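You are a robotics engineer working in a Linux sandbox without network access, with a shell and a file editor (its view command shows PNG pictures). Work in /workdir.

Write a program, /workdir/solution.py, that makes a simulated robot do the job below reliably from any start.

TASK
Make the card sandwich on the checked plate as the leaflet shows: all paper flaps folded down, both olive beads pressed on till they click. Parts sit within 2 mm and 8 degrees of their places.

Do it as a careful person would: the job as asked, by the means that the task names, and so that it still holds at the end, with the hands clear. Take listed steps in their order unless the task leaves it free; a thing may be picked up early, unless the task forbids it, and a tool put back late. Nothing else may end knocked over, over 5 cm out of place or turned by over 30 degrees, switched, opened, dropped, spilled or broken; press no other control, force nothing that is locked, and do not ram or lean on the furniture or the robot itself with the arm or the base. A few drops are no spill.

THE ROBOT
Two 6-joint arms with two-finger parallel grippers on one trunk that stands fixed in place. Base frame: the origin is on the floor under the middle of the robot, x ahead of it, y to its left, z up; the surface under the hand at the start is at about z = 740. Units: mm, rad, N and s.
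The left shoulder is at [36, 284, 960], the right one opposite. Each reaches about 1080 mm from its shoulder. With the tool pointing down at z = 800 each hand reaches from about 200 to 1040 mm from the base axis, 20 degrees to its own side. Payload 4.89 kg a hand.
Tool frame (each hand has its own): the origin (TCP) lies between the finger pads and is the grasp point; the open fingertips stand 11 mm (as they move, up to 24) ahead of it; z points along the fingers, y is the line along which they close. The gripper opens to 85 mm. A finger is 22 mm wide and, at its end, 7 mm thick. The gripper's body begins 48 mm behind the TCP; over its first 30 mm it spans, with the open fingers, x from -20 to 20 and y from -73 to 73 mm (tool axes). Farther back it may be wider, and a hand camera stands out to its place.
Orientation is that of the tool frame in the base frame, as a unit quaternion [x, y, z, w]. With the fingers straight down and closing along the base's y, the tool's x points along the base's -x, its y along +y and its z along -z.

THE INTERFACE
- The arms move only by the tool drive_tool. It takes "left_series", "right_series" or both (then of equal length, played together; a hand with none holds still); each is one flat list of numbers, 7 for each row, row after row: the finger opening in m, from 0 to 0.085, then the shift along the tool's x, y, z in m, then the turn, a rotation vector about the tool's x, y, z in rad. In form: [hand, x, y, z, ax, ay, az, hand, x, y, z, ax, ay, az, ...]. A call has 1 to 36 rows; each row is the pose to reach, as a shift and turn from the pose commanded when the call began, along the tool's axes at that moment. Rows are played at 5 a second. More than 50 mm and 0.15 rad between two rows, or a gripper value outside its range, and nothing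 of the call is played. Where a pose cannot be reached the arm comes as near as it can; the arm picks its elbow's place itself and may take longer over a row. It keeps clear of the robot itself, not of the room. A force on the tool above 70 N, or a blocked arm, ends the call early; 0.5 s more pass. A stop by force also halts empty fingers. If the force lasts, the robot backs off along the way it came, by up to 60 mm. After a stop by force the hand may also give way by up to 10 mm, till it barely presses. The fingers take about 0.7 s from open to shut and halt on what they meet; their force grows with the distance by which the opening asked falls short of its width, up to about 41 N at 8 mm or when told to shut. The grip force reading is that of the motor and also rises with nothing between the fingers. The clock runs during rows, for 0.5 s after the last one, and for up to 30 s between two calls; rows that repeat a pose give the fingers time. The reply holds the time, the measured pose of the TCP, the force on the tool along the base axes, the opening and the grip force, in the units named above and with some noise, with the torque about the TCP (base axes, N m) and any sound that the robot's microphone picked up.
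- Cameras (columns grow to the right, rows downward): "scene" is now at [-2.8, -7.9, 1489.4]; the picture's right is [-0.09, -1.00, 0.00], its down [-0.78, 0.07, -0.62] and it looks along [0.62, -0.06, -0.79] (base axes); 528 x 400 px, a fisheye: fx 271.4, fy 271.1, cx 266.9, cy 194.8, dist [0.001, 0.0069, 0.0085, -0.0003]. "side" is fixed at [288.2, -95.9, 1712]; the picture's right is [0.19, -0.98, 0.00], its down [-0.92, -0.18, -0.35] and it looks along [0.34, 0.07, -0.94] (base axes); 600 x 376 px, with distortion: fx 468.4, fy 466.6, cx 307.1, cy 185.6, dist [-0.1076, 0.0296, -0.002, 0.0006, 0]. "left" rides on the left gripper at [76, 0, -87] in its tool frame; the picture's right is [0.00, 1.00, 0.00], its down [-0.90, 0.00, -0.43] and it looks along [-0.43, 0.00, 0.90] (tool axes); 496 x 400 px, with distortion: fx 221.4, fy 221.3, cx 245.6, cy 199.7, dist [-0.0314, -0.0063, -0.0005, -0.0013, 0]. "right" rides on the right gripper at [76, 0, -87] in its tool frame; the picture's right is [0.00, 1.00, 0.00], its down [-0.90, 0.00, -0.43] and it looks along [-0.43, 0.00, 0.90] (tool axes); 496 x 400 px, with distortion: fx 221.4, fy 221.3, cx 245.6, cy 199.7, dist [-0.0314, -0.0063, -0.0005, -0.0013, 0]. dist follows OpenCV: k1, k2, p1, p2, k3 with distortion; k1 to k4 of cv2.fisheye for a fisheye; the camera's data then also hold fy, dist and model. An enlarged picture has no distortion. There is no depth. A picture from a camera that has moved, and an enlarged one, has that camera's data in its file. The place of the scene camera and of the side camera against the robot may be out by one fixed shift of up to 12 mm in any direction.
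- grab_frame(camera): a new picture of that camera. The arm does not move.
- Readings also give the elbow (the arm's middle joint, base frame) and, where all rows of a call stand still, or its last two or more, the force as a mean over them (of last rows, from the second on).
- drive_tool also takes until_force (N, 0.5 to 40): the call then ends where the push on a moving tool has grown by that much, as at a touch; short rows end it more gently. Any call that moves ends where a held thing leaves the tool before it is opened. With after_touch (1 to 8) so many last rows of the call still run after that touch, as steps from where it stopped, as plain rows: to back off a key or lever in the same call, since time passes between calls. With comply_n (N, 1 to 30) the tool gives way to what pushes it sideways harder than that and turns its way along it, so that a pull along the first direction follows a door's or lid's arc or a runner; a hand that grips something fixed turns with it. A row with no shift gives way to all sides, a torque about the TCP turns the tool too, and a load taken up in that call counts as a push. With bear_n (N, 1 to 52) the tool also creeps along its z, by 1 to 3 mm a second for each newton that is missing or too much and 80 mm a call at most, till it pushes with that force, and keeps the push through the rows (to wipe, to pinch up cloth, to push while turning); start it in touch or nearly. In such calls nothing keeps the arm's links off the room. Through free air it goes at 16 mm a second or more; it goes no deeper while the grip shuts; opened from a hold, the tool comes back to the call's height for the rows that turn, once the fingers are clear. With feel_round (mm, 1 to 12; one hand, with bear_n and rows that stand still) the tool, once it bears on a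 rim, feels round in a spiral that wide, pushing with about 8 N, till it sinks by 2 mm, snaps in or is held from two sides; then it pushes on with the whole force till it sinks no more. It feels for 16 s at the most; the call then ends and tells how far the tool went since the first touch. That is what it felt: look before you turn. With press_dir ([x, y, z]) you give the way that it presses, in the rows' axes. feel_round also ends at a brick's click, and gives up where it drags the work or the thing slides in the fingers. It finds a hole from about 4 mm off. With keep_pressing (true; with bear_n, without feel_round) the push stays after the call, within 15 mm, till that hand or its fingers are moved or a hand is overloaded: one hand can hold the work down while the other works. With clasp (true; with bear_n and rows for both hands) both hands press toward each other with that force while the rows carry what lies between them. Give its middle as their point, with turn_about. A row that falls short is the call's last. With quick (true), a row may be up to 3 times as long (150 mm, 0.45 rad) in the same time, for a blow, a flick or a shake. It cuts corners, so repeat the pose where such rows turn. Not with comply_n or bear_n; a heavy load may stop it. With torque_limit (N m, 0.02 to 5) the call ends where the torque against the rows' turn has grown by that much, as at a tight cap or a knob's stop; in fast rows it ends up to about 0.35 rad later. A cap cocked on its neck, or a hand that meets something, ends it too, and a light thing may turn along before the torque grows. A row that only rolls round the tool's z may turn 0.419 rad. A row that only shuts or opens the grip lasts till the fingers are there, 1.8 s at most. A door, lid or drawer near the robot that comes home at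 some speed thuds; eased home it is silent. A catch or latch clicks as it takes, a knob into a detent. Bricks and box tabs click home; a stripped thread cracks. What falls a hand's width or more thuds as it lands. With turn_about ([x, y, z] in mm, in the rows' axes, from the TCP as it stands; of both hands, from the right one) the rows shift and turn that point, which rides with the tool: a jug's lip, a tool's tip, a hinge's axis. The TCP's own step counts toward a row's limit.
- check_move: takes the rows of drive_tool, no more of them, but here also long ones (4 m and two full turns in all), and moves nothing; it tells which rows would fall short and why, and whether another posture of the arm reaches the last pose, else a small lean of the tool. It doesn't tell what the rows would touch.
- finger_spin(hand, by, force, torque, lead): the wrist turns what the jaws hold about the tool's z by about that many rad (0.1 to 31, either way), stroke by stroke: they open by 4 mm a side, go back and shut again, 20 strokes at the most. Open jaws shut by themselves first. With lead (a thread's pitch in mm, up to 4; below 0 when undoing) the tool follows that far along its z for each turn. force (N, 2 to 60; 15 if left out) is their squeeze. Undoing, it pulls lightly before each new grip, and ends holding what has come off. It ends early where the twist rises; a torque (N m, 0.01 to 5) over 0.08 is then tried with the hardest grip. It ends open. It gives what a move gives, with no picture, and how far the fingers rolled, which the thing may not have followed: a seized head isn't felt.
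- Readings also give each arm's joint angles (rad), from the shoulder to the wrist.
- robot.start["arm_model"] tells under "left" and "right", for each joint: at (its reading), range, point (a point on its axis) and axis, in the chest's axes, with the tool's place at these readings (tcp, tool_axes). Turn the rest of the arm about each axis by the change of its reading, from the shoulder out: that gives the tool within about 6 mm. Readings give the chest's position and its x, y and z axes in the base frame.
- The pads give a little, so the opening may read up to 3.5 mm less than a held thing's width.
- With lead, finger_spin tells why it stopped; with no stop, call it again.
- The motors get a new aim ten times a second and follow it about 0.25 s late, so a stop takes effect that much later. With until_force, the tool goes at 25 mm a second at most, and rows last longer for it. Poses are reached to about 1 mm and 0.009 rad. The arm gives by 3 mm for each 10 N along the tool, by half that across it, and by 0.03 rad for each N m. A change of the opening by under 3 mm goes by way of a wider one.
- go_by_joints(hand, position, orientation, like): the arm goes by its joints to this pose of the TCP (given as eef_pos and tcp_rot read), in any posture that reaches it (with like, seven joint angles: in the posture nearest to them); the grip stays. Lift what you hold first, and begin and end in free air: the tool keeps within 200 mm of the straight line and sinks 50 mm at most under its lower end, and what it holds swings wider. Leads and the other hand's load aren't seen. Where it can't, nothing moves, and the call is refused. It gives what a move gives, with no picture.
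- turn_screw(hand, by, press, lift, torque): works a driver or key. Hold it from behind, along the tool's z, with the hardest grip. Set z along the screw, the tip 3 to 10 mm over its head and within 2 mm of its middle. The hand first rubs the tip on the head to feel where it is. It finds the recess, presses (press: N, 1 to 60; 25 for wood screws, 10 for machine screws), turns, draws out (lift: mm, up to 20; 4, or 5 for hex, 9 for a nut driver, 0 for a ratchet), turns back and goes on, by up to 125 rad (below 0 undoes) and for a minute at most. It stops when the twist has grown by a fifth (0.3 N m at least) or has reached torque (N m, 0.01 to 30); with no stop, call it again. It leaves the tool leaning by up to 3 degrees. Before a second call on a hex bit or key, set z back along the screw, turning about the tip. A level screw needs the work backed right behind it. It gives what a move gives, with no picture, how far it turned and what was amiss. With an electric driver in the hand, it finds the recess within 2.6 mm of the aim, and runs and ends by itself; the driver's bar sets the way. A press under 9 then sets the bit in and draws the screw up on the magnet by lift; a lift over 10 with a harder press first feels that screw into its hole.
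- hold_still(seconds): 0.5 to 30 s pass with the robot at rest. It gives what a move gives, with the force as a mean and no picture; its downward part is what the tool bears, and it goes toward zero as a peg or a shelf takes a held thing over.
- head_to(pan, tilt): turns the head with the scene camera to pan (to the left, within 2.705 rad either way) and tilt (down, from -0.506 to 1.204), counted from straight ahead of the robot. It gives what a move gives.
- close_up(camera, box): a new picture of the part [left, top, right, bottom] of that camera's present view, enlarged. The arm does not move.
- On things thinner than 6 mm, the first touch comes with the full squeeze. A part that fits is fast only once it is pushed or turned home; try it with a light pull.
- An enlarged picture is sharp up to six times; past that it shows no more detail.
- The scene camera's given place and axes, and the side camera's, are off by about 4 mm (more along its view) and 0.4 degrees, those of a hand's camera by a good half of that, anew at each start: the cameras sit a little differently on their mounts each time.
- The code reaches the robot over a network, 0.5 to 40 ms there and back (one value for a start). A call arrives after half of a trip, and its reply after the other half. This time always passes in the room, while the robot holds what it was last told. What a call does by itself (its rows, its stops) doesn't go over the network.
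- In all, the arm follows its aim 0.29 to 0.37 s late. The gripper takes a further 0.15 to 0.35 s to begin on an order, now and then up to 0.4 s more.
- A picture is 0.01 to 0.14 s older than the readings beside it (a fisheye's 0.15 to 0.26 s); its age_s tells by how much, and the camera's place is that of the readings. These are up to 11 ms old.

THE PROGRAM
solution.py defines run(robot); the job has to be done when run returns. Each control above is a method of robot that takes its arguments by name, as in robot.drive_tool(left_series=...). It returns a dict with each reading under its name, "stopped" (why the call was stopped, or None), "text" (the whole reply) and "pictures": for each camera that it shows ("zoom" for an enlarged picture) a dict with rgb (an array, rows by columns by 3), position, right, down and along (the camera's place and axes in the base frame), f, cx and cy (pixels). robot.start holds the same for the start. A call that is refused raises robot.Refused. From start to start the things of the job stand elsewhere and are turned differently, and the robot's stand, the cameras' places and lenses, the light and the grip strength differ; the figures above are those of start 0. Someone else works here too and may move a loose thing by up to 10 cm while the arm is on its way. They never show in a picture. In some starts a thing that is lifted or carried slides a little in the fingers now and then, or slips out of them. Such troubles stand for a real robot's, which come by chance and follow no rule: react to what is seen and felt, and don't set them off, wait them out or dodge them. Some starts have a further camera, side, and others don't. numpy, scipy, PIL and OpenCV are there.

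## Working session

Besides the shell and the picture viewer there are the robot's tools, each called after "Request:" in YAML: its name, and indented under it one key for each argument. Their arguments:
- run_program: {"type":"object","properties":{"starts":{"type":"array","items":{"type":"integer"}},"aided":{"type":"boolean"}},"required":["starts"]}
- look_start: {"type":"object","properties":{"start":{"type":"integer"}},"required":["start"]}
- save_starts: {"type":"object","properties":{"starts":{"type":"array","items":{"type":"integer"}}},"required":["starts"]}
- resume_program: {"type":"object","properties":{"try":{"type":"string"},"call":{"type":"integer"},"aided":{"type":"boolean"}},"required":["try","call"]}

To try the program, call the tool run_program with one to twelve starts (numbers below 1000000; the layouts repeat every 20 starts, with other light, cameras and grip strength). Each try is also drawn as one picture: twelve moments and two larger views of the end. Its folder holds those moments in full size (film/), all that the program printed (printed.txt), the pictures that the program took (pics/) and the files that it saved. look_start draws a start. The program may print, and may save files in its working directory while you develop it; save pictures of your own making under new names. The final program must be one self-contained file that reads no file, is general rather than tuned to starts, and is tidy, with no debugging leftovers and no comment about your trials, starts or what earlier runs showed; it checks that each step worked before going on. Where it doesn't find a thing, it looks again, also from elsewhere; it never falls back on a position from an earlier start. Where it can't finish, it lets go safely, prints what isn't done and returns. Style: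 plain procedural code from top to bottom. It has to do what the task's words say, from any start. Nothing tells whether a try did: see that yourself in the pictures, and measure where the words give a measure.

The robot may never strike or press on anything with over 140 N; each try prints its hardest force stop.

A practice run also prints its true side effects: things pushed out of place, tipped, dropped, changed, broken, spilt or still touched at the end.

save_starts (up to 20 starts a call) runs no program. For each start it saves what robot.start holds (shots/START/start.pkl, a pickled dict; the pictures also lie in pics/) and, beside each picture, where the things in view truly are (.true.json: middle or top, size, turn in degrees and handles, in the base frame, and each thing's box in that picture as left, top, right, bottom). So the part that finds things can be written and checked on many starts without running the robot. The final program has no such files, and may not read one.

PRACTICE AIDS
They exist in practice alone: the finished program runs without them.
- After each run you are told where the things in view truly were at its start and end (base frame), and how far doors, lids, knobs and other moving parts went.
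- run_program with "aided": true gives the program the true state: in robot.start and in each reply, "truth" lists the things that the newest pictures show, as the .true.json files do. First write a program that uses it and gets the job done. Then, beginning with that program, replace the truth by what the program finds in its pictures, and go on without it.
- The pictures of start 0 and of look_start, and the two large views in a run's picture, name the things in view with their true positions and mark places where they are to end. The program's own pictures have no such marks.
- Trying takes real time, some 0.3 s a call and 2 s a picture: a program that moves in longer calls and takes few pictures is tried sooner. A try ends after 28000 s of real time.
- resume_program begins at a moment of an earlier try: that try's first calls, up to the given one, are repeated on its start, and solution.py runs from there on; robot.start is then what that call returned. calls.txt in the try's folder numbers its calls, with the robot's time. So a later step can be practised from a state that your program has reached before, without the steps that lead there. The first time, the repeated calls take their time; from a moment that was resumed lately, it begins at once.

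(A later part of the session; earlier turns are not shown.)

Request:
run_program:
  starts: [120,121,122,123,124,125,126,127,128,129]

```text
start 120: the program ran to its end; ended at 540 s after 346 calls; force stops 0; side effects: none; picture: runs/042_start120/film.png
truly, at the start (base frame, mm): pale bread tile middle [557.0, 115.0, 767.0], turned -90.0 degrees; punched lettuce card middle [733.0, -265.0, 766.0], turned -86.0 degrees; punched ham card middle [733.0, 195.0, 766.0], turned -96.0 degrees; punched cheese card middle [733.0, -160.0, 766.0], turned -82.0 degrees; punched onion card middle [645.0, -265.0, 766.0], turned -93.0 degrees; dark bread tile middle [557.0, -185.0, 767.0], turned -90.0 degrees; punched bacon card middle [645.0, 90.0, 766.0], turned -86.0 degrees; punched tomato card middle [733.0, 90.0, 766.0], turned -96.0 degrees; punched egg card middle [645.0, 195.0, 766.0], turned -82.0 degrees; seeded bread tile middle [645.0, -160.0, 767.0], turned -90.0 degrees; olive bead middle [626.0, 281.0, 750.0], turned 24.0 degrees; olive bead middle [487.0, -132.0, 750.0], turned 170.0 degrees; pale bread tile left flap middle [557.0, 145.0, 775.0], turned to 70.0 degrees (shut 180.0, open 0.0); pale bread tile far flap middle [589.0, 115.0, 775.0], turned to 64.0 degrees (shut 180.0, open 0.0); pale bread tile near flap middle [524.0, 115.0, 775.0], turned to 60.0 degrees (shut 180.0, open 0.0); pale bread tile right flap middle [557.0, 84.0, 775.0], turned to 67.0 degrees (shut 180.0, open 0.0)
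truly, at the end (base frame, mm): pale bread tile middle [615.0, -35.0, 769.0], turned -90.0 degrees; punched lettuce card middle [615.0, -35.0, 774.0], turned -90.0 degrees; punched ham card middle [616.0, -35.0, 777.0], turned -91.0 degrees; punched cheese card middle [616.0, -35.0, 780.0], turned -91.0 degrees; punched onion card middle [616.0, -35.0, 783.0], turned -90.0 degrees; dark bread tile middle [615.0, -35.0, 788.0], turned -90.0 degrees; punched bacon card middle [615.0, -35.0, 793.0], turned -90.0 degrees; punched tomato card middle [616.0, -36.0, 796.0], turned -91.0 degrees; punched egg card middle [616.0, -35.0, 799.0], turned -91.0 degrees; seeded bread tile middle [616.0, -35.0, 804.0], turned -91.0 degrees; olive bead middle [627.0, -46.0, 819.0], turned -23.0 degrees; olive bead middle [605.0, -24.0, 819.0], turned 122.0 degrees; blue napkin middle [644.0, -508.0, 764.0], its own corners [[699.0, -451.0, 779.0], [635.0, -461.0, 753.0], [592.0, -610.0, 773.0], [722.0, -535.0, 754.0]], 25% lying open; yellow napkin middle [731.0, 440.0, 763.0], its own corners [[683.0, 455.0, 740.0], [653.0, 406.0, 792.0], [830.0, 419.0, 768.0], [771.0, 405.0, 740.0]], 20% lying open; dark bread tile right flap middle [615.0, -58.0, 791.0], turned to 180.0 degrees (shut 180.0, open 0.0)
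truly, parts that move: pale bread tile left flap turns from 180 (shut) to 0 (open) degrees: 70 at the start, 69.9 to 180 on the way, 180 at the end; pale bread tile far flap turns from 180 (shut) to 0 (open) degrees: 64 at the start, 64 to 180 on the way, 180 at the end; pale bread tile near flap turns from 180 (shut) to 0 (open) degrees: 60 at the start, 60 to 180 on the way, 180 at the end; pale bread tile right flap turns from 180 (shut) to 0 (open) degrees: 67 at the start, 67 to 180 on the way, 180 at the end; dark bread tile right flap turns from 180 (shut) to 0 (open) degrees: 67 at the start, 66.9 to 180 on the way, 180 at the end; dark bread tile far flap turns from 180 (shut) to 0 (open) degrees: 64 at the start, 64 to 180 on the way, 180 at the end; dark bread tile left flap turns from 180 (shut) to 0 (open) degrees: 70 at the start, 69.8 to 180 on the way, 180 at the end; dark bread tile near flap turns from 180 (shut) to 0 (open) degrees: 60 at the start, 60 to 180 on the way, 180 at the end

start 121: the program ran to its end; ended at 560 s after 346 calls; force stops 0; side effects: none; picture: runs/042_start121/film.png
truly, at the start (base frame, mm): pale bread tile middle [607.0, 115.0, 767.0], turned -90.0 degrees; punched lettuce card middle [783.0, -265.0, 766.0], turned -86.0 degrees; punched ham card middle [783.0, 195.0, 766.0], turned -96.0 degrees; punched cheese card middle [783.0, -160.0, 766.0], turned -82.0 degrees; punched onion card middle [695.0, -265.0, 766.0], turned -93.0 degrees; dark bread tile middle [607.0, -185.0, 767.0], turned -90.0 degrees; punched bacon card middle [695.0, 90.0, 766.0], turned -86.0 degrees; punched tomato card middle [783.0, 90.0, 766.0], turned -96.0 degrees; punched egg card middle [695.0, 195.0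, 766.0], turned -82.0 degrees; seeded bread tile middle [695.0, -160.0, 767.0], turned -90.0 degrees; olive bead middle [542.0, -57.0, 750.0], turned -31.0 degrees; olive bead middle [821.0, -83.0, 762.0], turned -173.0 degrees; pale bread tile near flap middle [574.0, 115.0, 775.0], turned to 60.0 degrees (shut 180.0, open 0.0); pale bread tile left flap middle [607.0, 145.0, 775.0], turned to 70.0 degrees (shut 180.0, open 0.0); dark bread tile right flap middle [607.0, -216.0, 775.0], turned to 67.0 degrees (shut 180.0, open 0.0); dark bread tile far flap middle [639.0, -185.0, 775.0], turned to 64.0 degrees (shut 180.0, open 0.0)
truly, at the end (base frame, mm): pale bread tile middle [666.0, -35.0, 769.0], turned -89.0 degrees; punched lettuce card middle [667.0, -35.0, 774.0], turned -90.0 degrees; punched ham card middle [667.0, -35.0, 777.0], turned -90.0 degrees; punched cheese card middle [667.0, -35.0, 780.0], turned -90.0 degrees; punched onion card middle [666.0, -36.0, 783.0], turned -90.0 degrees; dark bread tile middle [666.0, -35.0, 788.0], turned -90.0 degrees; punched bacon card middle [666.0, -36.0, 793.0], turned -90.0 degrees; punched tomato card middle [667.0, -36.0, 796.0], turned -89.0 degrees; punched egg card middle [666.0, -35.0, 799.0], turned -89.0 degrees; seeded bread tile middle [667.0, -35.0, 804.0], turned -90.0 degrees; olive bead middle [655.0, -24.0, 819.0], turned -75.0 degrees; olive bead middle [677.0, -46.0, 819.0], turned 156.0 degrees; blue napkin middle [694.0, -508.0, 764.0], its own corners [[749.0, -451.0, 779.0], [685.0, -461.0, 753.0], [642.0, -610.0, 773.0], [772.0, -535.0, 754.0]], 25% lying open; yellow napkin middle [781.0, 440.0, 763.0], its own corners [[733.0, 455.0, 740.0], [703.0, 406.0, 792.0], [880.0, 419.0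, 768.0], [821.0, 405.0, 740.0]], 20% lying open
truly, parts that move: pale bread tile near flap turns from 180 (shut) to 0 (open) degrees: 60 at the start, 60 to 180 on the way, 180 at the end; pale bread tile left flap turns from 180 (shut) to 0 (open) degrees: 70 at the start, 69.9 to 180 on the way, 180 at the end; dark bread tile right flap turns from 180 (shut) to 0 (open) degrees: 67 at the start, 66.9 to 180 on the way, 180 at the end; dark bread tile far flap turns from 180 (shut) to 0 (open) degrees: 64 at the start, 64 to 180 on the way, 180 at the end; dark bread tile near flap turns from 180 (shut) to 0 (open) degrees: 60 at the start, 60 to 180 on the way, 180 at the end; dark bread tile left flap turns from 180 (shut) to 0 (open) degrees: 70 at the start, 69.8 to 180 on the way, 180 at the end; pale bread tile right flap turns from 180 (shut) to 0 (open) degrees: 67 at the start, 67 to 180 on the way, 180 at the end; pale bread tile far flap turns from 180 (shut) to 0 (open) degrees: 64 at the start, 64 to 180 on the way, 180 at the end

start 122: the program ran to its end; ended at 555 s after 344 calls; force stops 0; side effects: none; picture: runs/042_start122/film.png
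truly, at the start (base frame, mm): pale bread tile middle [657.0, 65.0, 767.0], turned -90.0 degrees; punched lettuce card middle [833.0, -315.0, 766.0], turned -86.0 degrees; punched ham card middle [833.0, 145.0, 766.0], turned -96.0 degrees; punched cheese card middle [833.0, -210.0, 766.0], turned -82.0 degrees; punched onion card middle [745.0, -315.0, 766.0], turned -93.0 degrees; dark bread tile middle [657.0, -235.0, 767.0], turned -90.0 degrees; punched bacon card middle [745.0, 40.0, 766.0], turned -86.0 degrees; punched tomato card middle [833.0, 40.0, 766.0], turned -96.0 degrees; punched egg card middle [745.0, 145.0, 766.0], turned -82.0 degrees; seeded bread tile middle [745.0, -210.0, 767.0], turned -90.0 degrees; olive bead middle [888.0, 67.0, 750.0], turned 56.0 degrees; olive bead middle [807.0, -71.0, 762.0], turned 54.0 degrees; pale bread tile near flap middle [624.0, 65.0, 775.0], turned to 60.0 degrees (shut 180.0, open 0.0); pale bread tile left flap middle [657.0, 95.0, 775.0], turned to 70.0 degrees (shut 180.0, open 0.0); pale bread tile right flap middle [657.0, 34.0, 775.0], turned to 67.0 degrees (shut 180.0, open 0.0); pale bread tile far flap middle [689.0, 65.0, 775.0], turned to 64.0 degrees (shut 180.0, open 0.0)
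truly, at the end (base frame, mm): pale bread tile middle [715.0, -85.0, 769.0], turned -90.0 degrees; punched lettuce card middle [715.0, -85.0, 774.0], turned -91.0 degrees; punched ham card middle [715.0, -85.0, 777.0], turned -91.0 degrees; punched cheese card middle [715.0, -85.0, 780.0], turned -90.0 degrees; punched onion card middle [715.0, -85.0, 783.0], turned -89.0 degrees; dark bread tile middle [715.0, -85.0, 788.0], turned -90.0 degrees; punched bacon card middle [715.0, -85.0, 793.0], turned -90.0 degrees; punched tomato card middle [715.0, -85.0, 796.0], turned -89.0 degrees; punched egg card middle [715.0, -85.0, 799.0], turned -89.0 degrees; seeded bread tile middle [715.0, -85.0, 804.0], turned -90.0 degrees; olive bead middle [726.0, -96.0, 819.0], turned 12.0 degrees; olive bead middle [704.0, -74.0, 819.0], turned 10.0 degrees; blue napkin middle [744.0, -558.0, 764.0], its own corners [[799.0, -501.0, 779.0], [735.0, -511.0, 753.0], [692.0, -660.0, 773.0], [822.0, -585.0, 754.0]], 25% lying open; yellow napkin middle [831.0, 390.0, 763.0], its own corners [[783.0, 405.0, 740.0], [753.0, 356.0, 792.0], [930.0, 369.0, 768.0], [871.0, 355.0, 740.0]], 20% lying open
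truly, parts that move: pale bread tile near flap turns from 180 (shut) to 0 (open) degrees: 60 at the start, 60 to 180 on the way, 180 at the end; pale bread tile left flap turns from 180 (shut) to 0 (open) degrees: 70 at the start, 69.9 to 180 on the way, 180 at the end; pale bread tile right flap turns from 180 (shut) to 0 (open) degrees: 67 at the start, 67 to 180 on the way, 180 at the end; pale bread tile far flap turns from 180 (shut) to 0 (open) degrees: 64 at the start, 64 to 180 on the way, 180 at the end; dark bread tile near flap turns from 180 (shut) to 0 (open) degrees: 60 at the start, 60 to 180 on the way, 180 at the end; dark bread tile right flap turns from 180 (shut) to 0 (open) degrees: 67 at the start, 66.9 to 180 on the way, 180 at the end; dark bread tile left flap turns from 180 (shut) to 0 (open) degrees: 70 at the start, 69.8 to 180 on the way, 180 at the end; dark bread tile far flap turns from 180 (shut) to 0 (open) degrees: 64 at the start, 64 to 180 on the way, 180 at the end

start 123: the program ran to its end; ended at 531 s after 344 calls; force stops 0; side effects: none; picture: runs/042_start123/film.png
truly, at the start (base frame, mm): pale bread tile middle [507.0, 215.0, 767.0], turned -90.0 degrees; punched lettuce card middle [683.0, -165.0, 766.0], turned -86.0 degrees; punched ham card middle [683.0, 295.0, 766.0], turned -96.0 degrees; punched cheese card middle [683.0, -60.0, 766.0], turned -82.0 degrees; punched onion card middle [595.0, -165.0, 766.0], turned -93.0 degrees; dark bread tile middle [507.0, -85.0, 767.0], turned -90.0 degrees; punched bacon card middle [595.0, 190.0, 766.0], turned -86.0 degrees; punched tomato card middle [683.0, 190.0, 766.0], turned -96.0 degrees; punched egg card middle [595.0, 295.0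, 766.0], turned -82.0 degrees; seeded bread tile middle [595.0, -60.0, 767.0], turned -90.0 degrees; olive bead middle [428.0, -31.0, 750.0], turned -145.0 degrees; olive bead middle [763.0, 352.0, 750.0], turned -122.0 degrees; yellow napkin middle [681.0, 540.0, 763.0], its own corners [[633.0, 555.0, 740.0], [603.0, 506.0, 792.0], [780.0, 519.0, 768.0], [721.0, 505.0, 740.0]], 20% lying open; dark bread tile right flap middle [507.0, -116.0, 775.0], turned to 67.0 degrees (shut 180.0, open 0.0); dark bread tile far flap middle [539.0, -85.0, 775.0], turned to 64.0 degrees (shut 180.0, open 0.0); pale bread tile left flap middle [507.0, 245.0, 775.0], turned to 70.0 degrees (shut 180.0, open 0.0)
truly, at the end (base frame, mm): pale bread tile middle [566.0, 65.0, 769.0], turned -90.0 degrees; punched lettuce card middle [566.0, 64.0, 774.0], turned -91.0 degrees; punched ham card middle [566.0, 65.0, 777.0], turned -91.0 degrees; punched cheese card middle [566.0, 65.0, 780.0], turned -91.0 degrees; punched onion card middle [566.0, 64.0, 783.0], turned -90.0 degrees; dark bread tile middle [566.0, 65.0, 788.0], turned -90.0 degrees; punched bacon card middle [566.0, 64.0, 793.0], turned -91.0 degrees; punched tomato card middle [566.0, 65.0, 796.0], turned -90.0 degrees; punched egg card middle [565.0, 65.0, 799.0], turned -90.0 degrees; seeded bread tile middle [565.0, 64.0, 804.0], turned -90.0 degrees; olive bead middle [555.0, 75.0, 819.0], turned 169.0 degrees; olive bead middle [577.0, 53.0, 819.0], turned -167.0 degrees; blue napkin middle [594.0, -408.0, 764.0], its own corners [[649.0, -351.0, 779.0], [585.0, -361.0, 753.0], [542.0, -510.0, 773.0], [672.0, -435.0, 754.0]], 25% lying open; yellow napkin middle [681.0, 540.0, 763.0], its own corners [[633.0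, 555.0, 740.0], [603.0, 506.0, 792.0], [780.0, 519.0, 768.0], [721.0, 505.0, 740.0]], 20% lying open; pale bread tile left flap middle [566.0, 88.0, 772.0], turned to 180.0 degrees (shut 180.0, open 0.0); dark bread tile near flap middle [541.0, 65.0, 791.0], turned to 180.0 degrees (shut 180.0, open 0.0)
truly, parts that move: dark bread tile right flap turns from 180 (shut) to 0 (open) degrees: 67 at the start, 66.9 to 180 on the way, 180 at the end; dark bread tile far flap turns from 180 (shut) to 0 (open) degrees: 64 at the start, 64 to 180 on the way, 180 at the end; pale bread tile left flap turns from 180 (shut) to 0 (open) degrees: 70 at the start, 69.9 to 180 on the way, 180 at the end; pale bread tile near flap turns from 180 (shut) to 0 (open) degrees: 60 at the start, 60 to 180 on the way, 180 at the end; pale bread tile far flap turns from 180 (shut) to 0 (open) degrees: 64 at the start, 64 to 180 on the way, 180 at the end; pale bread tile right flap turns from 180 (shut) to 0 (open) degrees: 67 at the start, 67 to 180 on the way, 180 at the end; dark bread tile left flap turns from 180 (shut) to 0 (open) degrees: 70 at the start, 69.8 to 180 on the way, 180 at the end; dark bread tile near flap turns from 180 (shut) to 0 (open) degrees: 60 at the start, 60 to 180 on the way, 180 at the end

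start 124: the program ran to its end; ended at 536 s after 343 calls; force stops 0; side effects: none; picture: runs/042_start124/film.png
truly, at the start (base frame, mm): pale bread tile middle [557.0, 15.0, 767.0], turned -90.0 degrees; punched lettuce card middle [733.0, -365.0, 766.0], turned -86.0 degrees; punched ham card middle [733.0, 95.0, 766.0], turned -96.0 degrees; punched cheese card middle [733.0, -260.0, 766.0], turned -82.0 degrees; punched onion card middle [645.0, -365.0, 766.0], turned -93.0 degrees; dark bread tile middle [557.0, -285.0, 767.0], turned -90.0 degrees; punched bacon card middle [645.0, -10.0, 766.0], turned -86.0 degrees; punched tomato card middle [733.0, -10.0, 766.0], turned -96.0 degrees; punched egg card middle [645.0, 95.0, 766.0], turned -82.0 degrees; seeded bread tile middle [645.0, -260.0, 767.0], turned -90.0 degrees; olive bead middle [535.0, -43.0, 762.0], turned 54.0 degrees; olive bead middle [506.0, -203.0, 750.0], turned -106.0 degrees; pale bread tile left flap middle [557.0, 46.0, 775.0], turned to 70.0 degrees (shut 180.0, open 0.0); pale bread tile near flap middle [524.0, 15.0, 775.0], turned to 60.0 degrees (shut 180.0, open 0.0); pale bread tile far flap middle [589.0, 15.0, 775.0], turned to 64.0 degrees (shut 180.0, open 0.0); pale bread tile right flap middle [557.0, -16.0, 775.0], turned to 67.0 degrees (shut 180.0, open 0.0)
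truly, at the end (base frame, mm): pale bread tile middle [616.0, -135.0, 769.0], turned -90.0 degrees; punched lettuce card middle [615.0, -135.0, 774.0], turned -90.0 degrees; punched ham card middle [615.0, -135.0, 777.0], turned -90.0 degrees; punched cheese card middle [615.0, -135.0, 780.0], turned -90.0 degrees; punched onion card middle [615.0, -136.0, 783.0], turned -90.0 degrees; dark bread tile middle [614.0, -136.0, 788.0], turned -90.0 degrees; punched bacon card middle [616.0, -136.0, 793.0], turned -90.0 degrees; punched tomato card middle [616.0, -135.0, 796.0], turned -90.0 degrees; punched egg card middle [616.0, -136.0, 799.0], turned -90.0 degrees; seeded bread tile middle [615.0, -135.0, 804.0], turned -90.0 degrees; olive bead middle [626.0, -146.0, 819.0], turned 11.0 degrees; olive bead middle [604.0, -124.0, 819.0], turned -153.0 degrees; blue napkin middle [644.0, -607.0, 764.0], its own corners [[699.0, -551.0, 779.0], [635.0, -561.0, 753.0], [592.0, -710.0, 773.0], [722.0, -635.0, 754.0]], 25% lying open; dark bread tile right flap middle [615.0, -159.0, 791.0], turned to 180.0 degrees (shut 180.0, open 0.0); yellow napkin middle [730.0, 341.0, 763.0], its own corners [[683.0, 355.0, 740.0], [653.0, 306.0, 792.0], [830.0, 319.0, 768.0], [771.0, 305.0, 740.0]], 20% lying open; dark bread tile near flap middle [589.0, -136.0, 791.0], turned to 180.0 degrees (shut 180.0, open 0.0)
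truly, parts that move: pale bread tile left flap turns from 180 (shut) to 0 (open) degrees: 70 at the start, 69.9 to 180 on the way, 180 at the end; pale bread tile near flap turns from 180 (shut) to 0 (open) degrees: 60 at the start, 60 to 180 on the way, 180 at the end; pale bread tile far flap turns from 180 (shut) to 0 (open) degrees: 64 at the start, 64 to 180 on the way, 180 at the end; pale bread tile right flap turns from 180 (shut) to 0 (open) degrees: 67 at the start, 67 to 180 on the way, 180 at the end; dark bread tile right flap turns from 180 (shut) to 0 (open) degrees: 67 at the start, 66.9 to 180 on the way, 180 at the end; dark bread tile far flap turns from 180 (shut) to 0 (open) degrees: 64 at the start, 64 to 180 on the way, 180 at the end; dark bread tile near flap turns from 180 (shut) to 0 (open) degrees: 60 at the start, 60 to 180 on the way, 180 at the end; dark bread tile left flap turns from 180 (shut) to 0 (open) degrees: 70 at the start, 69.8 to 180 on the way, 180 at the end

start 125: the program ran to its end; ended at 601 s after 370 calls; force stops 0; side effects: none; picture: runs/042_start125/film.png
truly, at the start (base frame, mm): pale bread tile middle [657.0, 65.0, 767.0], turned -90.0 degrees; punched lettuce card middle [833.0, -315.0, 766.0], turned -86.0 degrees; punched ham card middle [833.0, 145.0, 766.0], turned -96.0 degrees; punched cheese card middle [833.0, -210.0, 766.0], turned -82.0 degrees; punched onion card middle [745.0, -315.0, 766.0], turned -93.0 degrees; dark bread tile middle [657.0, -235.0, 767.0], turned -90.0 degrees; punched bacon card middle [745.0, 40.0, 766.0], turned -86.0 degrees; punched tomato card middle [833.0, 40.0, 766.0], turned -96.0 degrees; punched egg card middle [745.0, 145.0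, 766.0], turned -82.0 degrees; seeded bread tile middle [745.0, -210.0, 767.0], turned -90.0 degrees; olive bead middle [568.0, -9.0, 750.0], turned -76.0 degrees; olive bead middle [575.0, -186.0, 748.0], turned -13.0 degrees; pale bread tile left flap middle [657.0, 96.0, 775.0], turned to 70.0 degrees (shut 180.0, open 0.0); pale bread tile near flap middle [624.0, 65.0, 775.0], turned to 60.0 degrees (shut 180.0, open 0.0); dark bread tile right flap middle [657.0, -265.0, 775.0], turned to 67.0 degrees (shut 180.0, open 0.0); dark bread tile near flap middle [624.0, -235.0, 775.0], turned to 60.0 degrees (shut 180.0, open 0.0)
truly, at the end (base frame, mm): pale bread tile middle [714.0, -84.0, 769.0], turned -90.0 degrees; punched lettuce card middle [714.0, -84.0, 774.0], turned -90.0 degrees; punched ham card middle [714.0, -84.0, 777.0], turned -90.0 degrees; punched cheese card middle [714.0, -85.0, 780.0], turned -90.0 degrees; punched onion card middle [714.0, -85.0, 783.0], turned -90.0 degrees; dark bread tile middle [713.0, -84.0, 788.0], turned -90.0 degrees; punched bacon card middle [714.0, -84.0, 793.0], turned -91.0 degrees; punched tomato card middle [714.0, -84.0, 796.0], turned -91.0 degrees; punched egg card middle [714.0, -85.0, 799.0], turned -90.0 degrees; seeded bread tile middle [714.0, -84.0, 804.0], turned -89.0 degrees; olive bead middle [703.0, -74.0, 819.0], turned -116.0 degrees; olive bead middle [725.0, -96.0, 819.0], turned 23.0 degrees; blue napkin middle [744.0, -557.0, 764.0], its own corners [[799.0, -501.0, 779.0], [735.0, -511.0, 753.0], [692.0, -660.0, 773.0], [822.0, -585.0, 754.0]], 25% lying open; yellow napkin middle [830.0, 391.0, 763.0], its own corners [[783.0, 405.0, 740.0], [753.0, 356.0, 792.0], [930.0, 369.0,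 768.0], [871.0, 355.0, 740.0]], 20% lying open
truly, parts that move: pale bread tile left flap turns from 180 (shut) to 0 (open) degrees: 70 at the start, 69.9 to 180 on the way, 180 at the end; pale bread tile near flap turns from 180 (shut) to 0 (open) degrees: 60 at the start, 60 to 180 on the way, 180 at the end; dark bread tile right flap turns from 180 (shut) to 0 (open) degrees: 67 at the start, 66.9 to 180 on the way, 180 at the end; dark bread tile near flap turns from 180 (shut) to 0 (open) degrees: 60 at the start, 60 to 180 on the way, 180 at the end; dark bread tile far flap turns from 180 (shut) to 0 (open) degrees: 64 at the start, 64 to 180 on the way, 180 at the end; dark bread tile left flap turns from 180 (shut) to 0 (open) degrees: 70 at the start, 69.8 to 180 on the way, 180 at the end; pale bread tile right flap turns from 180 (shut) to 0 (open) degrees: 67 at the start, 67 to 180 on the way, 180 at the end; pale bread tile far flap turns from 180 (shut) to 0 (open) degrees: 64 at the start, 64 to 180 on the way, 180 at the end

start 126: the program ran to its end; ended at 561 s after 344 calls; force stops 0; side effects: none; picture: runs/042_start126/film.png
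truly, at the start (base frame, mm): pale bread tile middle [657.0, 115.0, 767.0], turned -90.0 degrees; punched lettuce card middle [833.0, -265.0, 766.0], turned -86.0 degrees; punched ham card middle [833.0, 195.0, 766.0], turned -96.0 degrees; punched cheese card middle [833.0, -160.0, 766.0], turned -82.0 degrees; punched onion card middle [745.0, -265.0, 766.0], turned -93.0 degrees; dark bread tile middle [657.0, -185.0, 767.0], turned -90.0 degrees; punched bacon card middle [745.0, 90.0, 766.0], turned -86.0 degrees; punched tomato card middle [833.0, 90.0, 766.0], turned -96.0 degrees; punched egg card middle [745.0, 195.0, 766.0], turned -82.0 degrees; seeded bread tile middle [745.0, -160.0, 767.0], turned -90.0 degrees; olive bead middle [573.0, -148.0, 750.0], turned -47.0 degrees; olive bead middle [659.0, 193.0, 762.0], turned 49.0 degrees; dark bread tile near flap middle [624.0, -185.0, 775.0], turned to 60.0 degrees (shut 180.0, open 0.0); dark bread tile right flap middle [657.0, -216.0, 775.0], turned to 67.0 degrees (shut 180.0, open 0.0); dark bread tile left flap middle [657.0, -155.0, 775.0], turned to 70.0 degrees (shut 180.0, open 0.0); dark bread tile far flap middle [689.0, -185.0, 775.0], turned to 64.0 degrees (shut 180.0, open 0.0)
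truly, at the end (base frame, mm): pale bread tile middle [714.0, -34.0, 769.0], turned -90.0 degrees; punched lettuce card middle [714.0, -34.0, 774.0], turned -89.0 degrees; punched ham card middle [715.0, -34.0, 777.0], turned -89.0 degrees; punched cheese card middle [715.0, -34.0, 780.0], turned -89.0 degrees; punched onion card middle [715.0, -33.0, 783.0], turned -90.0 degrees; dark bread tile middle [715.0, -34.0, 788.0], turned -90.0 degrees; punched bacon card middle [714.0, -34.0, 793.0], turned -90.0 degrees; punched tomato card middle [715.0, -34.0, 796.0], turned -89.0 degrees; punched egg card middle [714.0, -34.0, 799.0], turned -89.0 degrees; seeded bread tile middle [715.0, -33.0, 804.0], turned -90.0 degrees; olive bead middle [704.0, -23.0, 819.0], turned -92.0 degrees; olive bead middle [726.0, -44.0, 819.0], turned 6.0 degrees; blue napkin middle [744.0, -508.0, 764.0], its own corners [[799.0, -451.0, 779.0], [735.0, -461.0, 753.0], [692.0, -610.0, 773.0], [822.0, -535.0, 754.0]], 25% lying open
truly, parts that move: dark bread tile near flap turns from 180 (shut) to 0 (open) degrees: 60 at the start, 60 to 180 on the way, 180 at the end; dark bread tile right flap turns from 180 (shut) to 0 (open) degrees: 67 at the start, 66.9 to 180 on the way, 180 at the end; dark bread tile left flap turns from 180 (shut) to 0 (open) degrees: 70 at the start, 69.8 to 180 on the way, 180 at the end; dark bread tile far flap turns from 180 (shut) to 0 (open) degrees: 64 at the start, 64 to 180 on the way, 180 at the end; pale bread tile right flap turns from 180 (shut) to 0 (open) degrees: 67 at the start, 67 to 180 on the way, 180 at the end; pale bread tile far flap turns from 180 (shut) to 0 (open) degrees: 64 at the start, 64 to 180 on the way, 180 at the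 end; pale bread tile left flap turns from 180 (shut) to 0 (open) degrees: 70 at the start, 69.9 to 180 on the way, 180 at the end; pale bread tile near flap turns from 180 (shut) to 0 (open) degrees: 60 at the start, 60 to 180 on the way, 180 at the end

start 127: the program ran to its end; ended at 542 s after 343 calls; force stops 0; side effects: none; picture: runs/042_start127/film.png
truly, at the start (base frame, mm): pale bread tile middle [557.0, 15.0, 767.0], turned -90.0 degrees; punched lettuce card middle [733.0, -365.0, 766.0], turned -86.0 degrees; punched ham card middle [733.0, 95.0, 766.0], turned -96.0 degrees; punched cheese card middle [733.0, -260.0, 766.0], turned -82.0 degrees; punched onion card middle [645.0, -365.0, 766.0], turned -93.0 degrees; dark bread tile middle [557.0, -285.0, 767.0], turned -90.0 degrees; punched bacon card middle [645.0, -10.0, 766.0], turned -86.0 degrees; punched tomato card middle [733.0, -10.0, 766.0], turned -96.0 degrees; punched egg card middle [645.0, 95.0, 766.0], turned -82.0 degrees; seeded bread tile middle [645.0, -260.0, 767.0], turned -90.0 degrees; olive bead middle [789.0, -185.0, 750.0], turned -112.0 degrees; olive bead middle [567.0, 81.0, 762.0], turned 97.0 degrees; dark bread tile right flap middle [557.0, -316.0, 775.0], turned to 67.0 degrees (shut 180.0, open 0.0); dark bread tile near flap middle [524.0, -285.0, 775.0], turned to 60.0 degrees (shut 180.0, open 0.0); dark bread tile far flap middle [590.0, -285.0, 775.0], turned to 64.0 degrees (shut 180.0, open 0.0); dark bread tile left flap middle [557.0, -254.0, 775.0], turned to 70.0 degrees (shut 180.0, open 0.0)
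truly, at the end (base frame, mm): pale bread tile middle [616.0, -135.0, 769.0], turned -90.0 degrees; punched lettuce card middle [616.0, -135.0, 774.0], turned -91.0 degrees; punched ham card middle [615.0, -135.0, 777.0], turned -90.0 degrees; punched cheese card middle [615.0, -135.0, 780.0], turned -90.0 degrees; punched onion card middle [616.0, -136.0, 783.0], turned -90.0 degrees; dark bread tile middle [616.0, -136.0, 788.0], turned -90.0 degrees; punched bacon card middle [615.0, -135.0, 793.0], turned -90.0 degrees; punched tomato card middle [615.0, -136.0, 796.0], turned -90.0 degrees; punched egg card middle [615.0, -136.0, 799.0], turned -90.0 degrees; seeded bread tile middle [615.0, -136.0, 804.0], turned -90.0 degrees; olive bead middle [627.0, -147.0, 819.0], turned -156.0 degrees; olive bead middle [605.0, -125.0, 819.0], turned 55.0 degrees; blue napkin middle [644.0, -607.0, 764.0], its own corners [[699.0, -551.0, 779.0], [635.0, -561.0, 753.0], [592.0, -710.0, 773.0], [722.0, -635.0, 754.0]], 25% lying open; dark bread tile right flap middle [616.0, -159.0, 791.0], turned to 180.0 degrees (shut 180.0, open 0.0); yellow napkin middle [730.0, 341.0, 763.0], its own corners [[683.0, 355.0, 740.0], [653.0, 306.0, 792.0], [830.0, 319.0, 768.0], [771.0, 305.0, 740.0]], 20% lying open; dark bread tile near flap middle [591.0, -136.0, 791.0], turned to 180.0 degrees (shut 180.0, open 0.0)
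truly, parts that move: dark bread tile right flap turns from 180 (shut) to 0 (open) degrees: 67 at the start, 66.9 to 180 on the way, 180 at the end; dark bread tile near flap turns from 180 (shut) to 0 (open) degrees: 60 at the start, 60 to 180 on the way, 180 at the end; dark bread tile far flap turns from 180 (shut) to 0 (open) degrees: 64 at the start, 64 to 180 on the way, 180 at the end; dark bread tile left flap turns from 180 (shut) to 0 (open) degrees: 70 at the start, 69.8 to 180 on the way, 180 at the end; pale bread tile right flap turns from 180 (shut) to 0 (open) degrees: 67 at the start, 67 to 180 on the way, 180 at the end; pale bread tile far flap turns from 180 (shut) to 0 (open) degrees: 64 at the start, 64 to 180 on the way, 180 at the end; pale bread tile near flap turns from 180 (shut) to 0 (open) degrees: 60 at the start, 60 to 180 on the way, 180 at the end; pale bread tile left flap turns from 180 (shut) to 0 (open) degrees: 70 at the start, 69.9 to 180 on the way, 180 at the end

start 128: the program ran to its end; ended at 562 s after 349 calls; force stops 0; side effects: none; picture: runs/042_start128/film.png
truly, at the start (base frame, mm): pale bread tile middle [607.0, 115.0, 767.0], turned -90.0 degrees; punched lettuce card middle [783.0, -265.0, 766.0], turned -86.0 degrees; punched ham card middle [783.0, 195.0, 766.0], turned -96.0 degrees; punched cheese card middle [783.0, -160.0, 766.0], turned -82.0 degrees; punched onion card middle [695.0, -265.0, 766.0], turned -93.0 degrees; dark bread tile middle [607.0, -185.0, 767.0], turned -90.0 degrees; punched bacon card middle [695.0, 90.0, 766.0], turned -86.0 degrees; punched tomato card middle [783.0, 90.0, 766.0], turned -96.0 degrees; punched egg card middle [695.0, 195.0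, 766.0], turned -82.0 degrees; seeded bread tile middle [695.0, -160.0, 767.0], turned -90.0 degrees; olive bead middle [616.0, -131.0, 762.0], turned -80.0 degrees; olive bead middle [549.0, -173.0, 750.0], turned 121.0 degrees; pale bread tile near flap middle [574.0, 115.0, 775.0], turned to 60.0 degrees (shut 180.0, open 0.0); pale bread tile left flap middle [607.0, 146.0, 775.0], turned to 70.0 degrees (shut 180.0, open 0.0); pale bread tile right flap middle [607.0, 84.0, 775.0], turned to 67.0 degrees (shut 180.0, open 0.0); pale bread tile far flap middle [639.0, 115.0, 775.0], turned to 64.0 degrees (shut 180.0, open 0.0)
truly, at the end (base frame, mm): pale bread tile middle [665.0, -36.0, 769.0], turned -90.0 degrees; punched lettuce card middle [665.0, -36.0, 774.0], turned -90.0 degrees; punched ham card middle [665.0, -36.0, 777.0], turned -90.0 degrees; punched cheese card middle [666.0, -36.0, 780.0], turned -90.0 degrees; punched onion card middle [666.0, -35.0, 783.0], turned -90.0 degrees; dark bread tile middle [665.0, -35.0, 788.0], turned -90.0 degrees; punched bacon card middle [665.0, -35.0, 793.0], turned -90.0 degrees; punched tomato card middle [666.0, -35.0, 796.0], turned -90.0 degrees; punched egg card middle [666.0, -35.0, 799.0], turned -90.0 degrees; seeded bread tile middle [666.0, -35.0, 804.0], turned -90.0 degrees; olive bead middle [676.0, -46.0, 819.0], turned -123.0 degrees; olive bead middle [654.0, -24.0, 819.0], turned 74.0 degrees; blue napkin middle [694.0, -507.0, 764.0], its own corners [[749.0, -451.0, 779.0], [685.0, -461.0, 753.0], [642.0, -610.0, 773.0], [772.0, -535.0, 754.0]], 25% lying open; yellow napkin middle [780.0, 441.0, 763.0], its own corners [[733.0, 455.0, 740.0], [703.0, 406.0, 792.0], [880.0, 419.0,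 768.0], [821.0, 405.0, 740.0]], 20% lying open
truly, parts that move: pale bread tile near flap turns from 180 (shut) to 0 (open) degrees: 60 at the start, 60 to 180 on the way, 180 at the end; pale bread tile left flap turns from 180 (shut) to 0 (open) degrees: 70 at the start, 69.9 to 180 on the way, 180 at the end; pale bread tile right flap turns from 180 (shut) to 0 (open) degrees: 67 at the start, 67 to 180 on the way, 180 at the end; pale bread tile far flap turns from 180 (shut) to 0 (open) degrees: 64 at the start, 64 to 180 on the way, 180 at the end; dark bread tile right flap turns from 180 (shut) to 0 (open) degrees: 67 at the start, 66.9 to 180 on the way, 180 at the end; dark bread tile far flap turns from 180 (shut) to 0 (open) degrees: 64 at the start, 64 to 180 on the way, 180 at the end; dark bread tile near flap turns from 180 (shut) to 0 (open) degrees: 60 at the start, 60 to 180 on the way, 180 at the end; dark bread tile left flap turns from 180 (shut) to 0 (open) degrees: 70 at the start, 69.8 to 180 on the way, 180 at the end

start 129: the program ran to its end; ended at 605 s after 397 calls; force stops 0; side effects: none; picture: runs/042_start129/film.png
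truly, at the start (base frame, mm): pale bread tile middle [557.0, 65.0, 767.0], turned -90.0 degrees; punched lettuce card middle [733.0, -315.0, 766.0], turned -86.0 degrees; punched ham card middle [733.0, 145.0, 766.0], turned -96.0 degrees; punched cheese card middle [733.0, -210.0, 766.0], turned -82.0 degrees; punched onion card middle [645.0, -315.0, 766.0], turned -93.0 degrees; dark bread tile middle [557.0, -235.0, 767.0], turned -90.0 degrees; punched bacon card middle [645.0, 40.0, 766.0], turned -86.0 degrees; punched tomato card middle [733.0, 40.0, 766.0], turned -96.0 degrees; punched egg card middle [645.0, 145.0, 766.0], turned -82.0 degrees; seeded bread tile middle [645.0, -210.0, 767.0], turned -90.0 degrees; olive bead middle [789.0, -254.0, 750.0], turned 93.0 degrees; olive bead middle [810.0, -50.0, 749.0], turned 108.0 degrees; yellow napkin middle [730.0, 391.0, 763.0], its own corners [[683.0, 405.0, 740.0], [653.0, 356.0, 792.0], [830.0, 369.0, 768.0], [771.0, 355.0, 740.0]], 20% lying open; pale bread tile left flap middle [557.0, 96.0, 775.0], turned to 70.0 degrees (shut 180.0, open 0.0); dark bread tile right flap middle [557.0, -266.0, 775.0], turned to 67.0 degrees (shut 180.0, open 0.0); pale bread tile far flap middle [589.0, 65.0, 775.0], turned to 64.0 degrees (shut 180.0, open 0.0)
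truly, at the end (base frame, mm): pale bread tile middle [615.0, -85.0, 769.0], turned -89.0 degrees; punched lettuce card middle [616.0, -85.0, 774.0], turned -89.0 degrees; punched ham card middle [616.0, -85.0, 777.0], turned -89.0 degrees; punched cheese card middle [615.0, -86.0, 780.0], turned -90.0 degrees; punched onion card middle [615.0, -86.0, 783.0], turned -90.0 degrees; dark bread tile middle [615.0, -86.0, 788.0], turned -90.0 degrees; punched bacon card middle [616.0, -85.0, 793.0], turned -90.0 degrees; punched tomato card middle [616.0, -85.0, 796.0], turned -90.0 degrees; punched egg card middle [616.0, -85.0, 799.0], turned -90.0 degrees; seeded bread tile middle [615.0, -85.0, 804.0], turned -89.0 degrees; olive bead middle [604.0, -74.0, 819.0], turned 48.0 degrees; olive bead middle [627.0, -96.0, 819.0], turned -31.0 degrees; blue napkin middle [644.0, -557.0, 764.0], its own corners [[699.0, -501.0, 779.0], [635.0, -511.0, 753.0], [592.0, -660.0, 773.0], [722.0, -585.0, 754.0]], 25% lying open; yellow napkin middle [730.0, 391.0, 763.0], its own corners [[683.0, 405.0, 740.0], [653.0, 356.0, 792.0], [830.0, 369.0, 768.0], [771.0, 355.0, 740.0]], 20% lying open; dark bread tile right flap middle [616.0, -109.0, 791.0], turned to 180.0 degrees (shut 180.0, open 0.0); dark bread tile near flap middle [590.0, -86.0, 791.0], turned to 180.0 degrees (shut 180.0, open 0.0)
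truly, parts that move: pale bread tile left flap turns from 180 (shut) to 0 (open) degrees: 70 at the start, 69.9 to 180 on the way, 180 at the end; dark bread tile right flap turns from 180 (shut) to 0 (open) degrees: 67 at the start, 66.9 to 180 on the way, 180 at the end; pale bread tile far flap turns from 180 (shut) to 0 (open) degrees: 64 at the start, 64 to 180 on the way, 180 at the end; dark bread tile far flap turns from 180 (shut) to 0 (open) degrees: 64 at the start, 64 to 180 on the way, 180 at the end; dark bread tile left flap turns from 180 (shut) to 0 (open) degrees: 70 at the start, 69.8 to 180 on the way, 180 at the end; dark bread tile near flap turns from 180 (shut) to 0 (open) degrees: 60 at the start, 60 to 180 on the way, 180 at the end; pale bread tile right flap turns from 180 (shut) to 0 (open) degrees: 67 at the start, 67 to 180 on the way, 180 at the end; pale bread tile near flap turns from 180 (shut) to 0 (open) degrees: 60 at the start, 60 to 180 on the way, 180 at the end
```

```bash
cd /workdir; for s in 120 121 122 123 124 125 126 127 128 129; do echo $s $(ls runs/042_start$s/pics/*.png | wc -l) "printed: $(cat runs/042_start$s/printed.txt)"; done; cat dev/bp.py; cat dev/bp3.py; cut -c1-110 runs/042_start129/calls.txt | sed -n 300,400p
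```

```text
120 125 printed: 
121 127 printed: 
122 125 printed: 
123 125 printed: 
124 125 printed: 
125 131 printed: 
126 125 printed: 
127 125 printed: 
128 127 printed: 
129 151 printed: 
import glob,cv2,sys,numpy as np,os
rows=[]
for s in sys.argv[1:]:
    fs=sorted(glob.glob(f'/workdir/runs/*_start{s}/pics/*zoom.png'))[107:]
    ims=[]
    for f in fs:
        i=cv2.resize(cv2.imread(f),(110,88),interpolation=cv2.INTER_AREA); cv2.putText(i,(s+':' if not ims else '')+os.path.basename(f)[:3],(2,12),0,0.42,(0,0,255),1); ims.append(i)
    while len(ims)%16: ims.append(ims[0]*0)
    rows+=[np.hstack(ims[k:k+16]) for k in range(0,len(ims),16)]
cv2.imwrite('m.png',np.vstack(rows))
import glob,cv2,sys,numpy as np,os
fs=[f for f in sorted(glob.glob(f'/workdir/runs/{sys.argv[1]}/pics/*zoom.png')) if int(sys.argv[2])<=int(os.path.basename(f)[:3])<=int(sys.argv[3])]
w=int(sys.argv[4]); c=int(sys.argv[5]); ims=[]
for f in fs:
    i=cv2.resize(cv2.imread(f),(w,w*4//5),interpolation=cv2.INTER_AREA); i=(255*(i/255)**0.7).astype('u1'); cv2.putText(i,os.path.basename(f)[:3],(2,14),0,0.5,(0,0,255),1); ims.append(i)
while len(ims)%c: ims.append(ims[0]*0)
cv2.imwrite('m.png',np.vstack([np.hstack(ims[k:k+c]) for k in range(0,len(ims),c)]))
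300 460.5 s close_up
301 460.5 s close_up
302 460.5 s close_up
303 460.6 s close_up
304 460.6 s close_up
305 460.6 s close_up
306 460.6 s close_up
307 460.6 s close_up
308 465.1 s drive_tool
309 467.3 s drive_tool
310 467.3 s close_up
311 467.3 s close_up
312 467.4 s close_up
313 467.4 s close_up
314 467.4 s close_up
315 467.4 s close_up
316 467.4 s close_up
317 467.4 s close_up
318 467.5 s close_up
319 471.7 s drive_tool
320 471.7 s close_up
321 473.3 s drive_tool
322 473.3 s close_up
323 475.0 s drive_tool
324 475.0 s close_up
325 476.7 s drive_tool
326 480.4 s drive_tool
327 480.4 s close_up
328 483.8 s drive_tool
329 485.9 s drive_tool
330 487.4 s drive_tool
331 491.6 s drive_tool
332 491.6 s close_up
333 496.3 s drive_tool
334 497.1 s drive_tool
335 498.0 s drive_tool
336 498.8 s drive_tool
337 501.1 s drive_tool
338 502.1 s drive_tool
339 505.0 s drive_tool
340 508.6 s drive_tool
341 508.6 s close_up
342 510.3 s drive_tool
343 510.3 s close_up
344 512.5 s drive_tool
345 512.5 s close_up
346 514.1 s drive_tool
347 514.1 s close_up
348 515.7 s drive_tool
349 515.7 s close_up
350 517.4 s drive_tool
351 521.1 s drive_tool
352 521.1 s close_up
353 524.5 s drive_tool
354 526.2 s drive_tool
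355 527.6 s drive_tool
356 532.3 s drive_tool
357 533.7 s drive_tool
358 537.3 s drive_tool
359 539.3 s drive_tool
360 540.4 s drive_tool
361 544.4 s drive_tool
362 547.5 s drive_tool
363 547.5 s close_up
364 549.5 s drive_tool
365 549.5 s close_up
366 554.3 s drive_tool
367 558.0 s drive_tool
368 558.0 s close_up
369 561.0 s drive_tool
370 563.1 s drive_tool
371 564.3 s drive_tool
372 568.8 s drive_tool
373 568.8 s close_up
374 573.5 s drive_tool
375 574.3 s drive_tool
376 575.9 s drive_tool
377 577.0 s drive_tool
378 581.6 s drive_tool
379 582.7 s drive_tool
380 582.7 s close_up
381 584.3 s drive_tool
382 584.4 s close_up
383 586.2 s drive_tool
384 587.3 s drive_tool
385 587.3 s close_up
386 590.5 s drive_tool
387 592.0 s drive_tool
388 593.4 s drive_tool
389 594.3 s drive_tool
390 595.1 s drive_tool
391 597.0 s drive_tool
392 598.0 s drive_tool
393 600.5 s drive_tool
394 600.5 s close_up
395 602.1 s drive_tool
396 602.1 s close_up
397 604.6 s drive_tool
```

View /workdir/runs/042_start129/film.png

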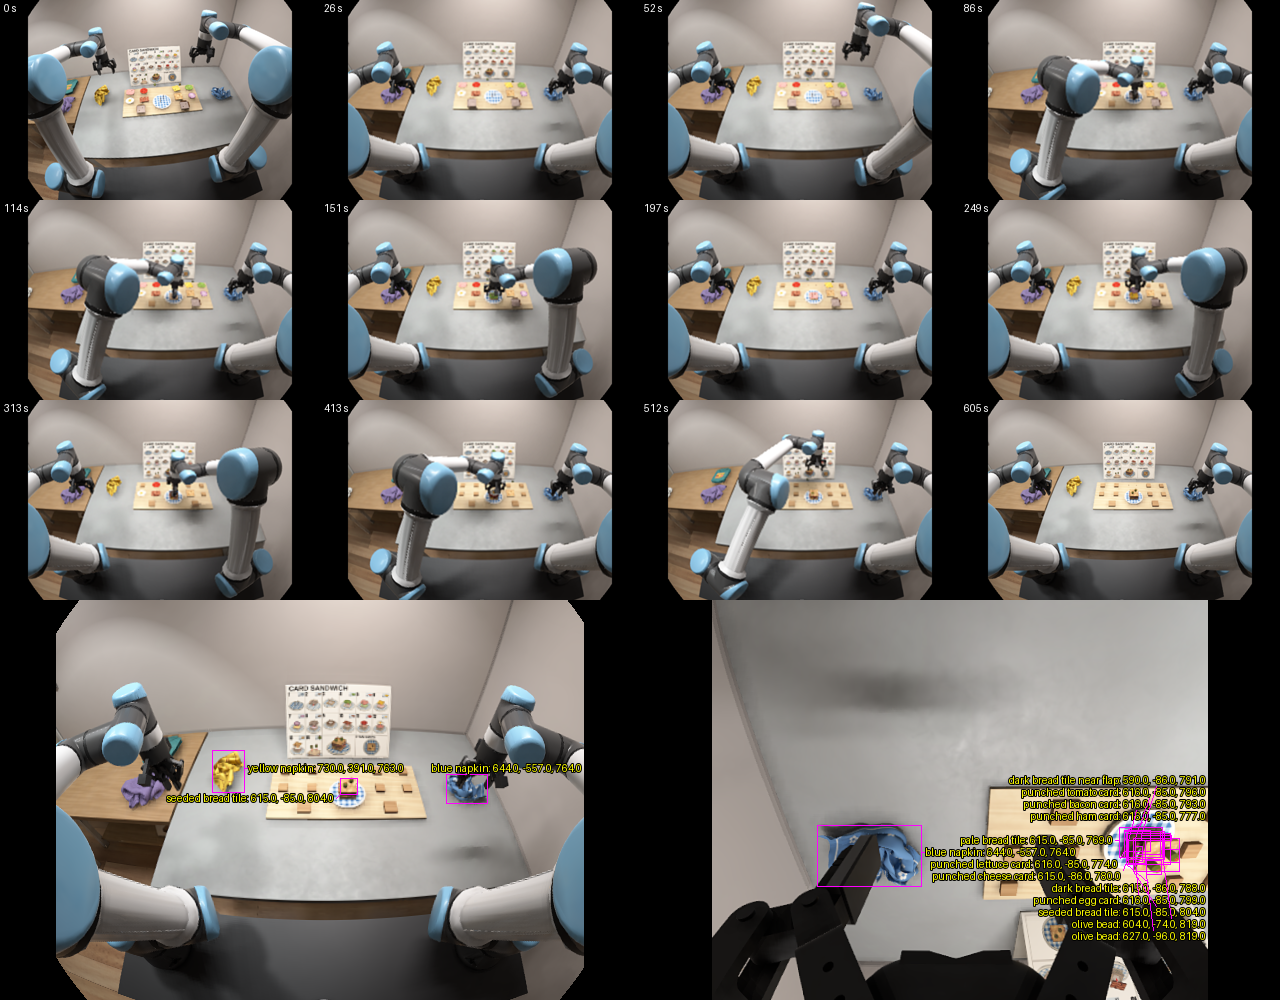

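```bash
cd /workdir/dev; python bp.py 121 125 128 129; cp m.png m2.png; python bp3.py 042_start129 285 330 200 8; cut -c1-110 ../runs/042_start129/calls.txt | sed -n 280,300p
```

```text
280 436.4 s drive_tool
281 437.9 s drive_tool
282 439.5 s drive_tool
283 439.5 s close_up
284 442.8 s drive_tool
285 442.8 s close_up
286 442.9 s close_up
287 444.1 s drive_tool
288 447.0 s drive_tool
289 448.9 s drive_tool
290 449.9 s drive_tool
291 451.5 s drive_tool
292 451.6 s close_up
293 453.7 s drive_tool
294 453.7 s close_up
295 455.4 s drive_tool
296 455.4 s close_up
297 457.6 s drive_tool
298 460.5 s drive_tool
299 460.5 s close_up
300 460.5 s close_up
```

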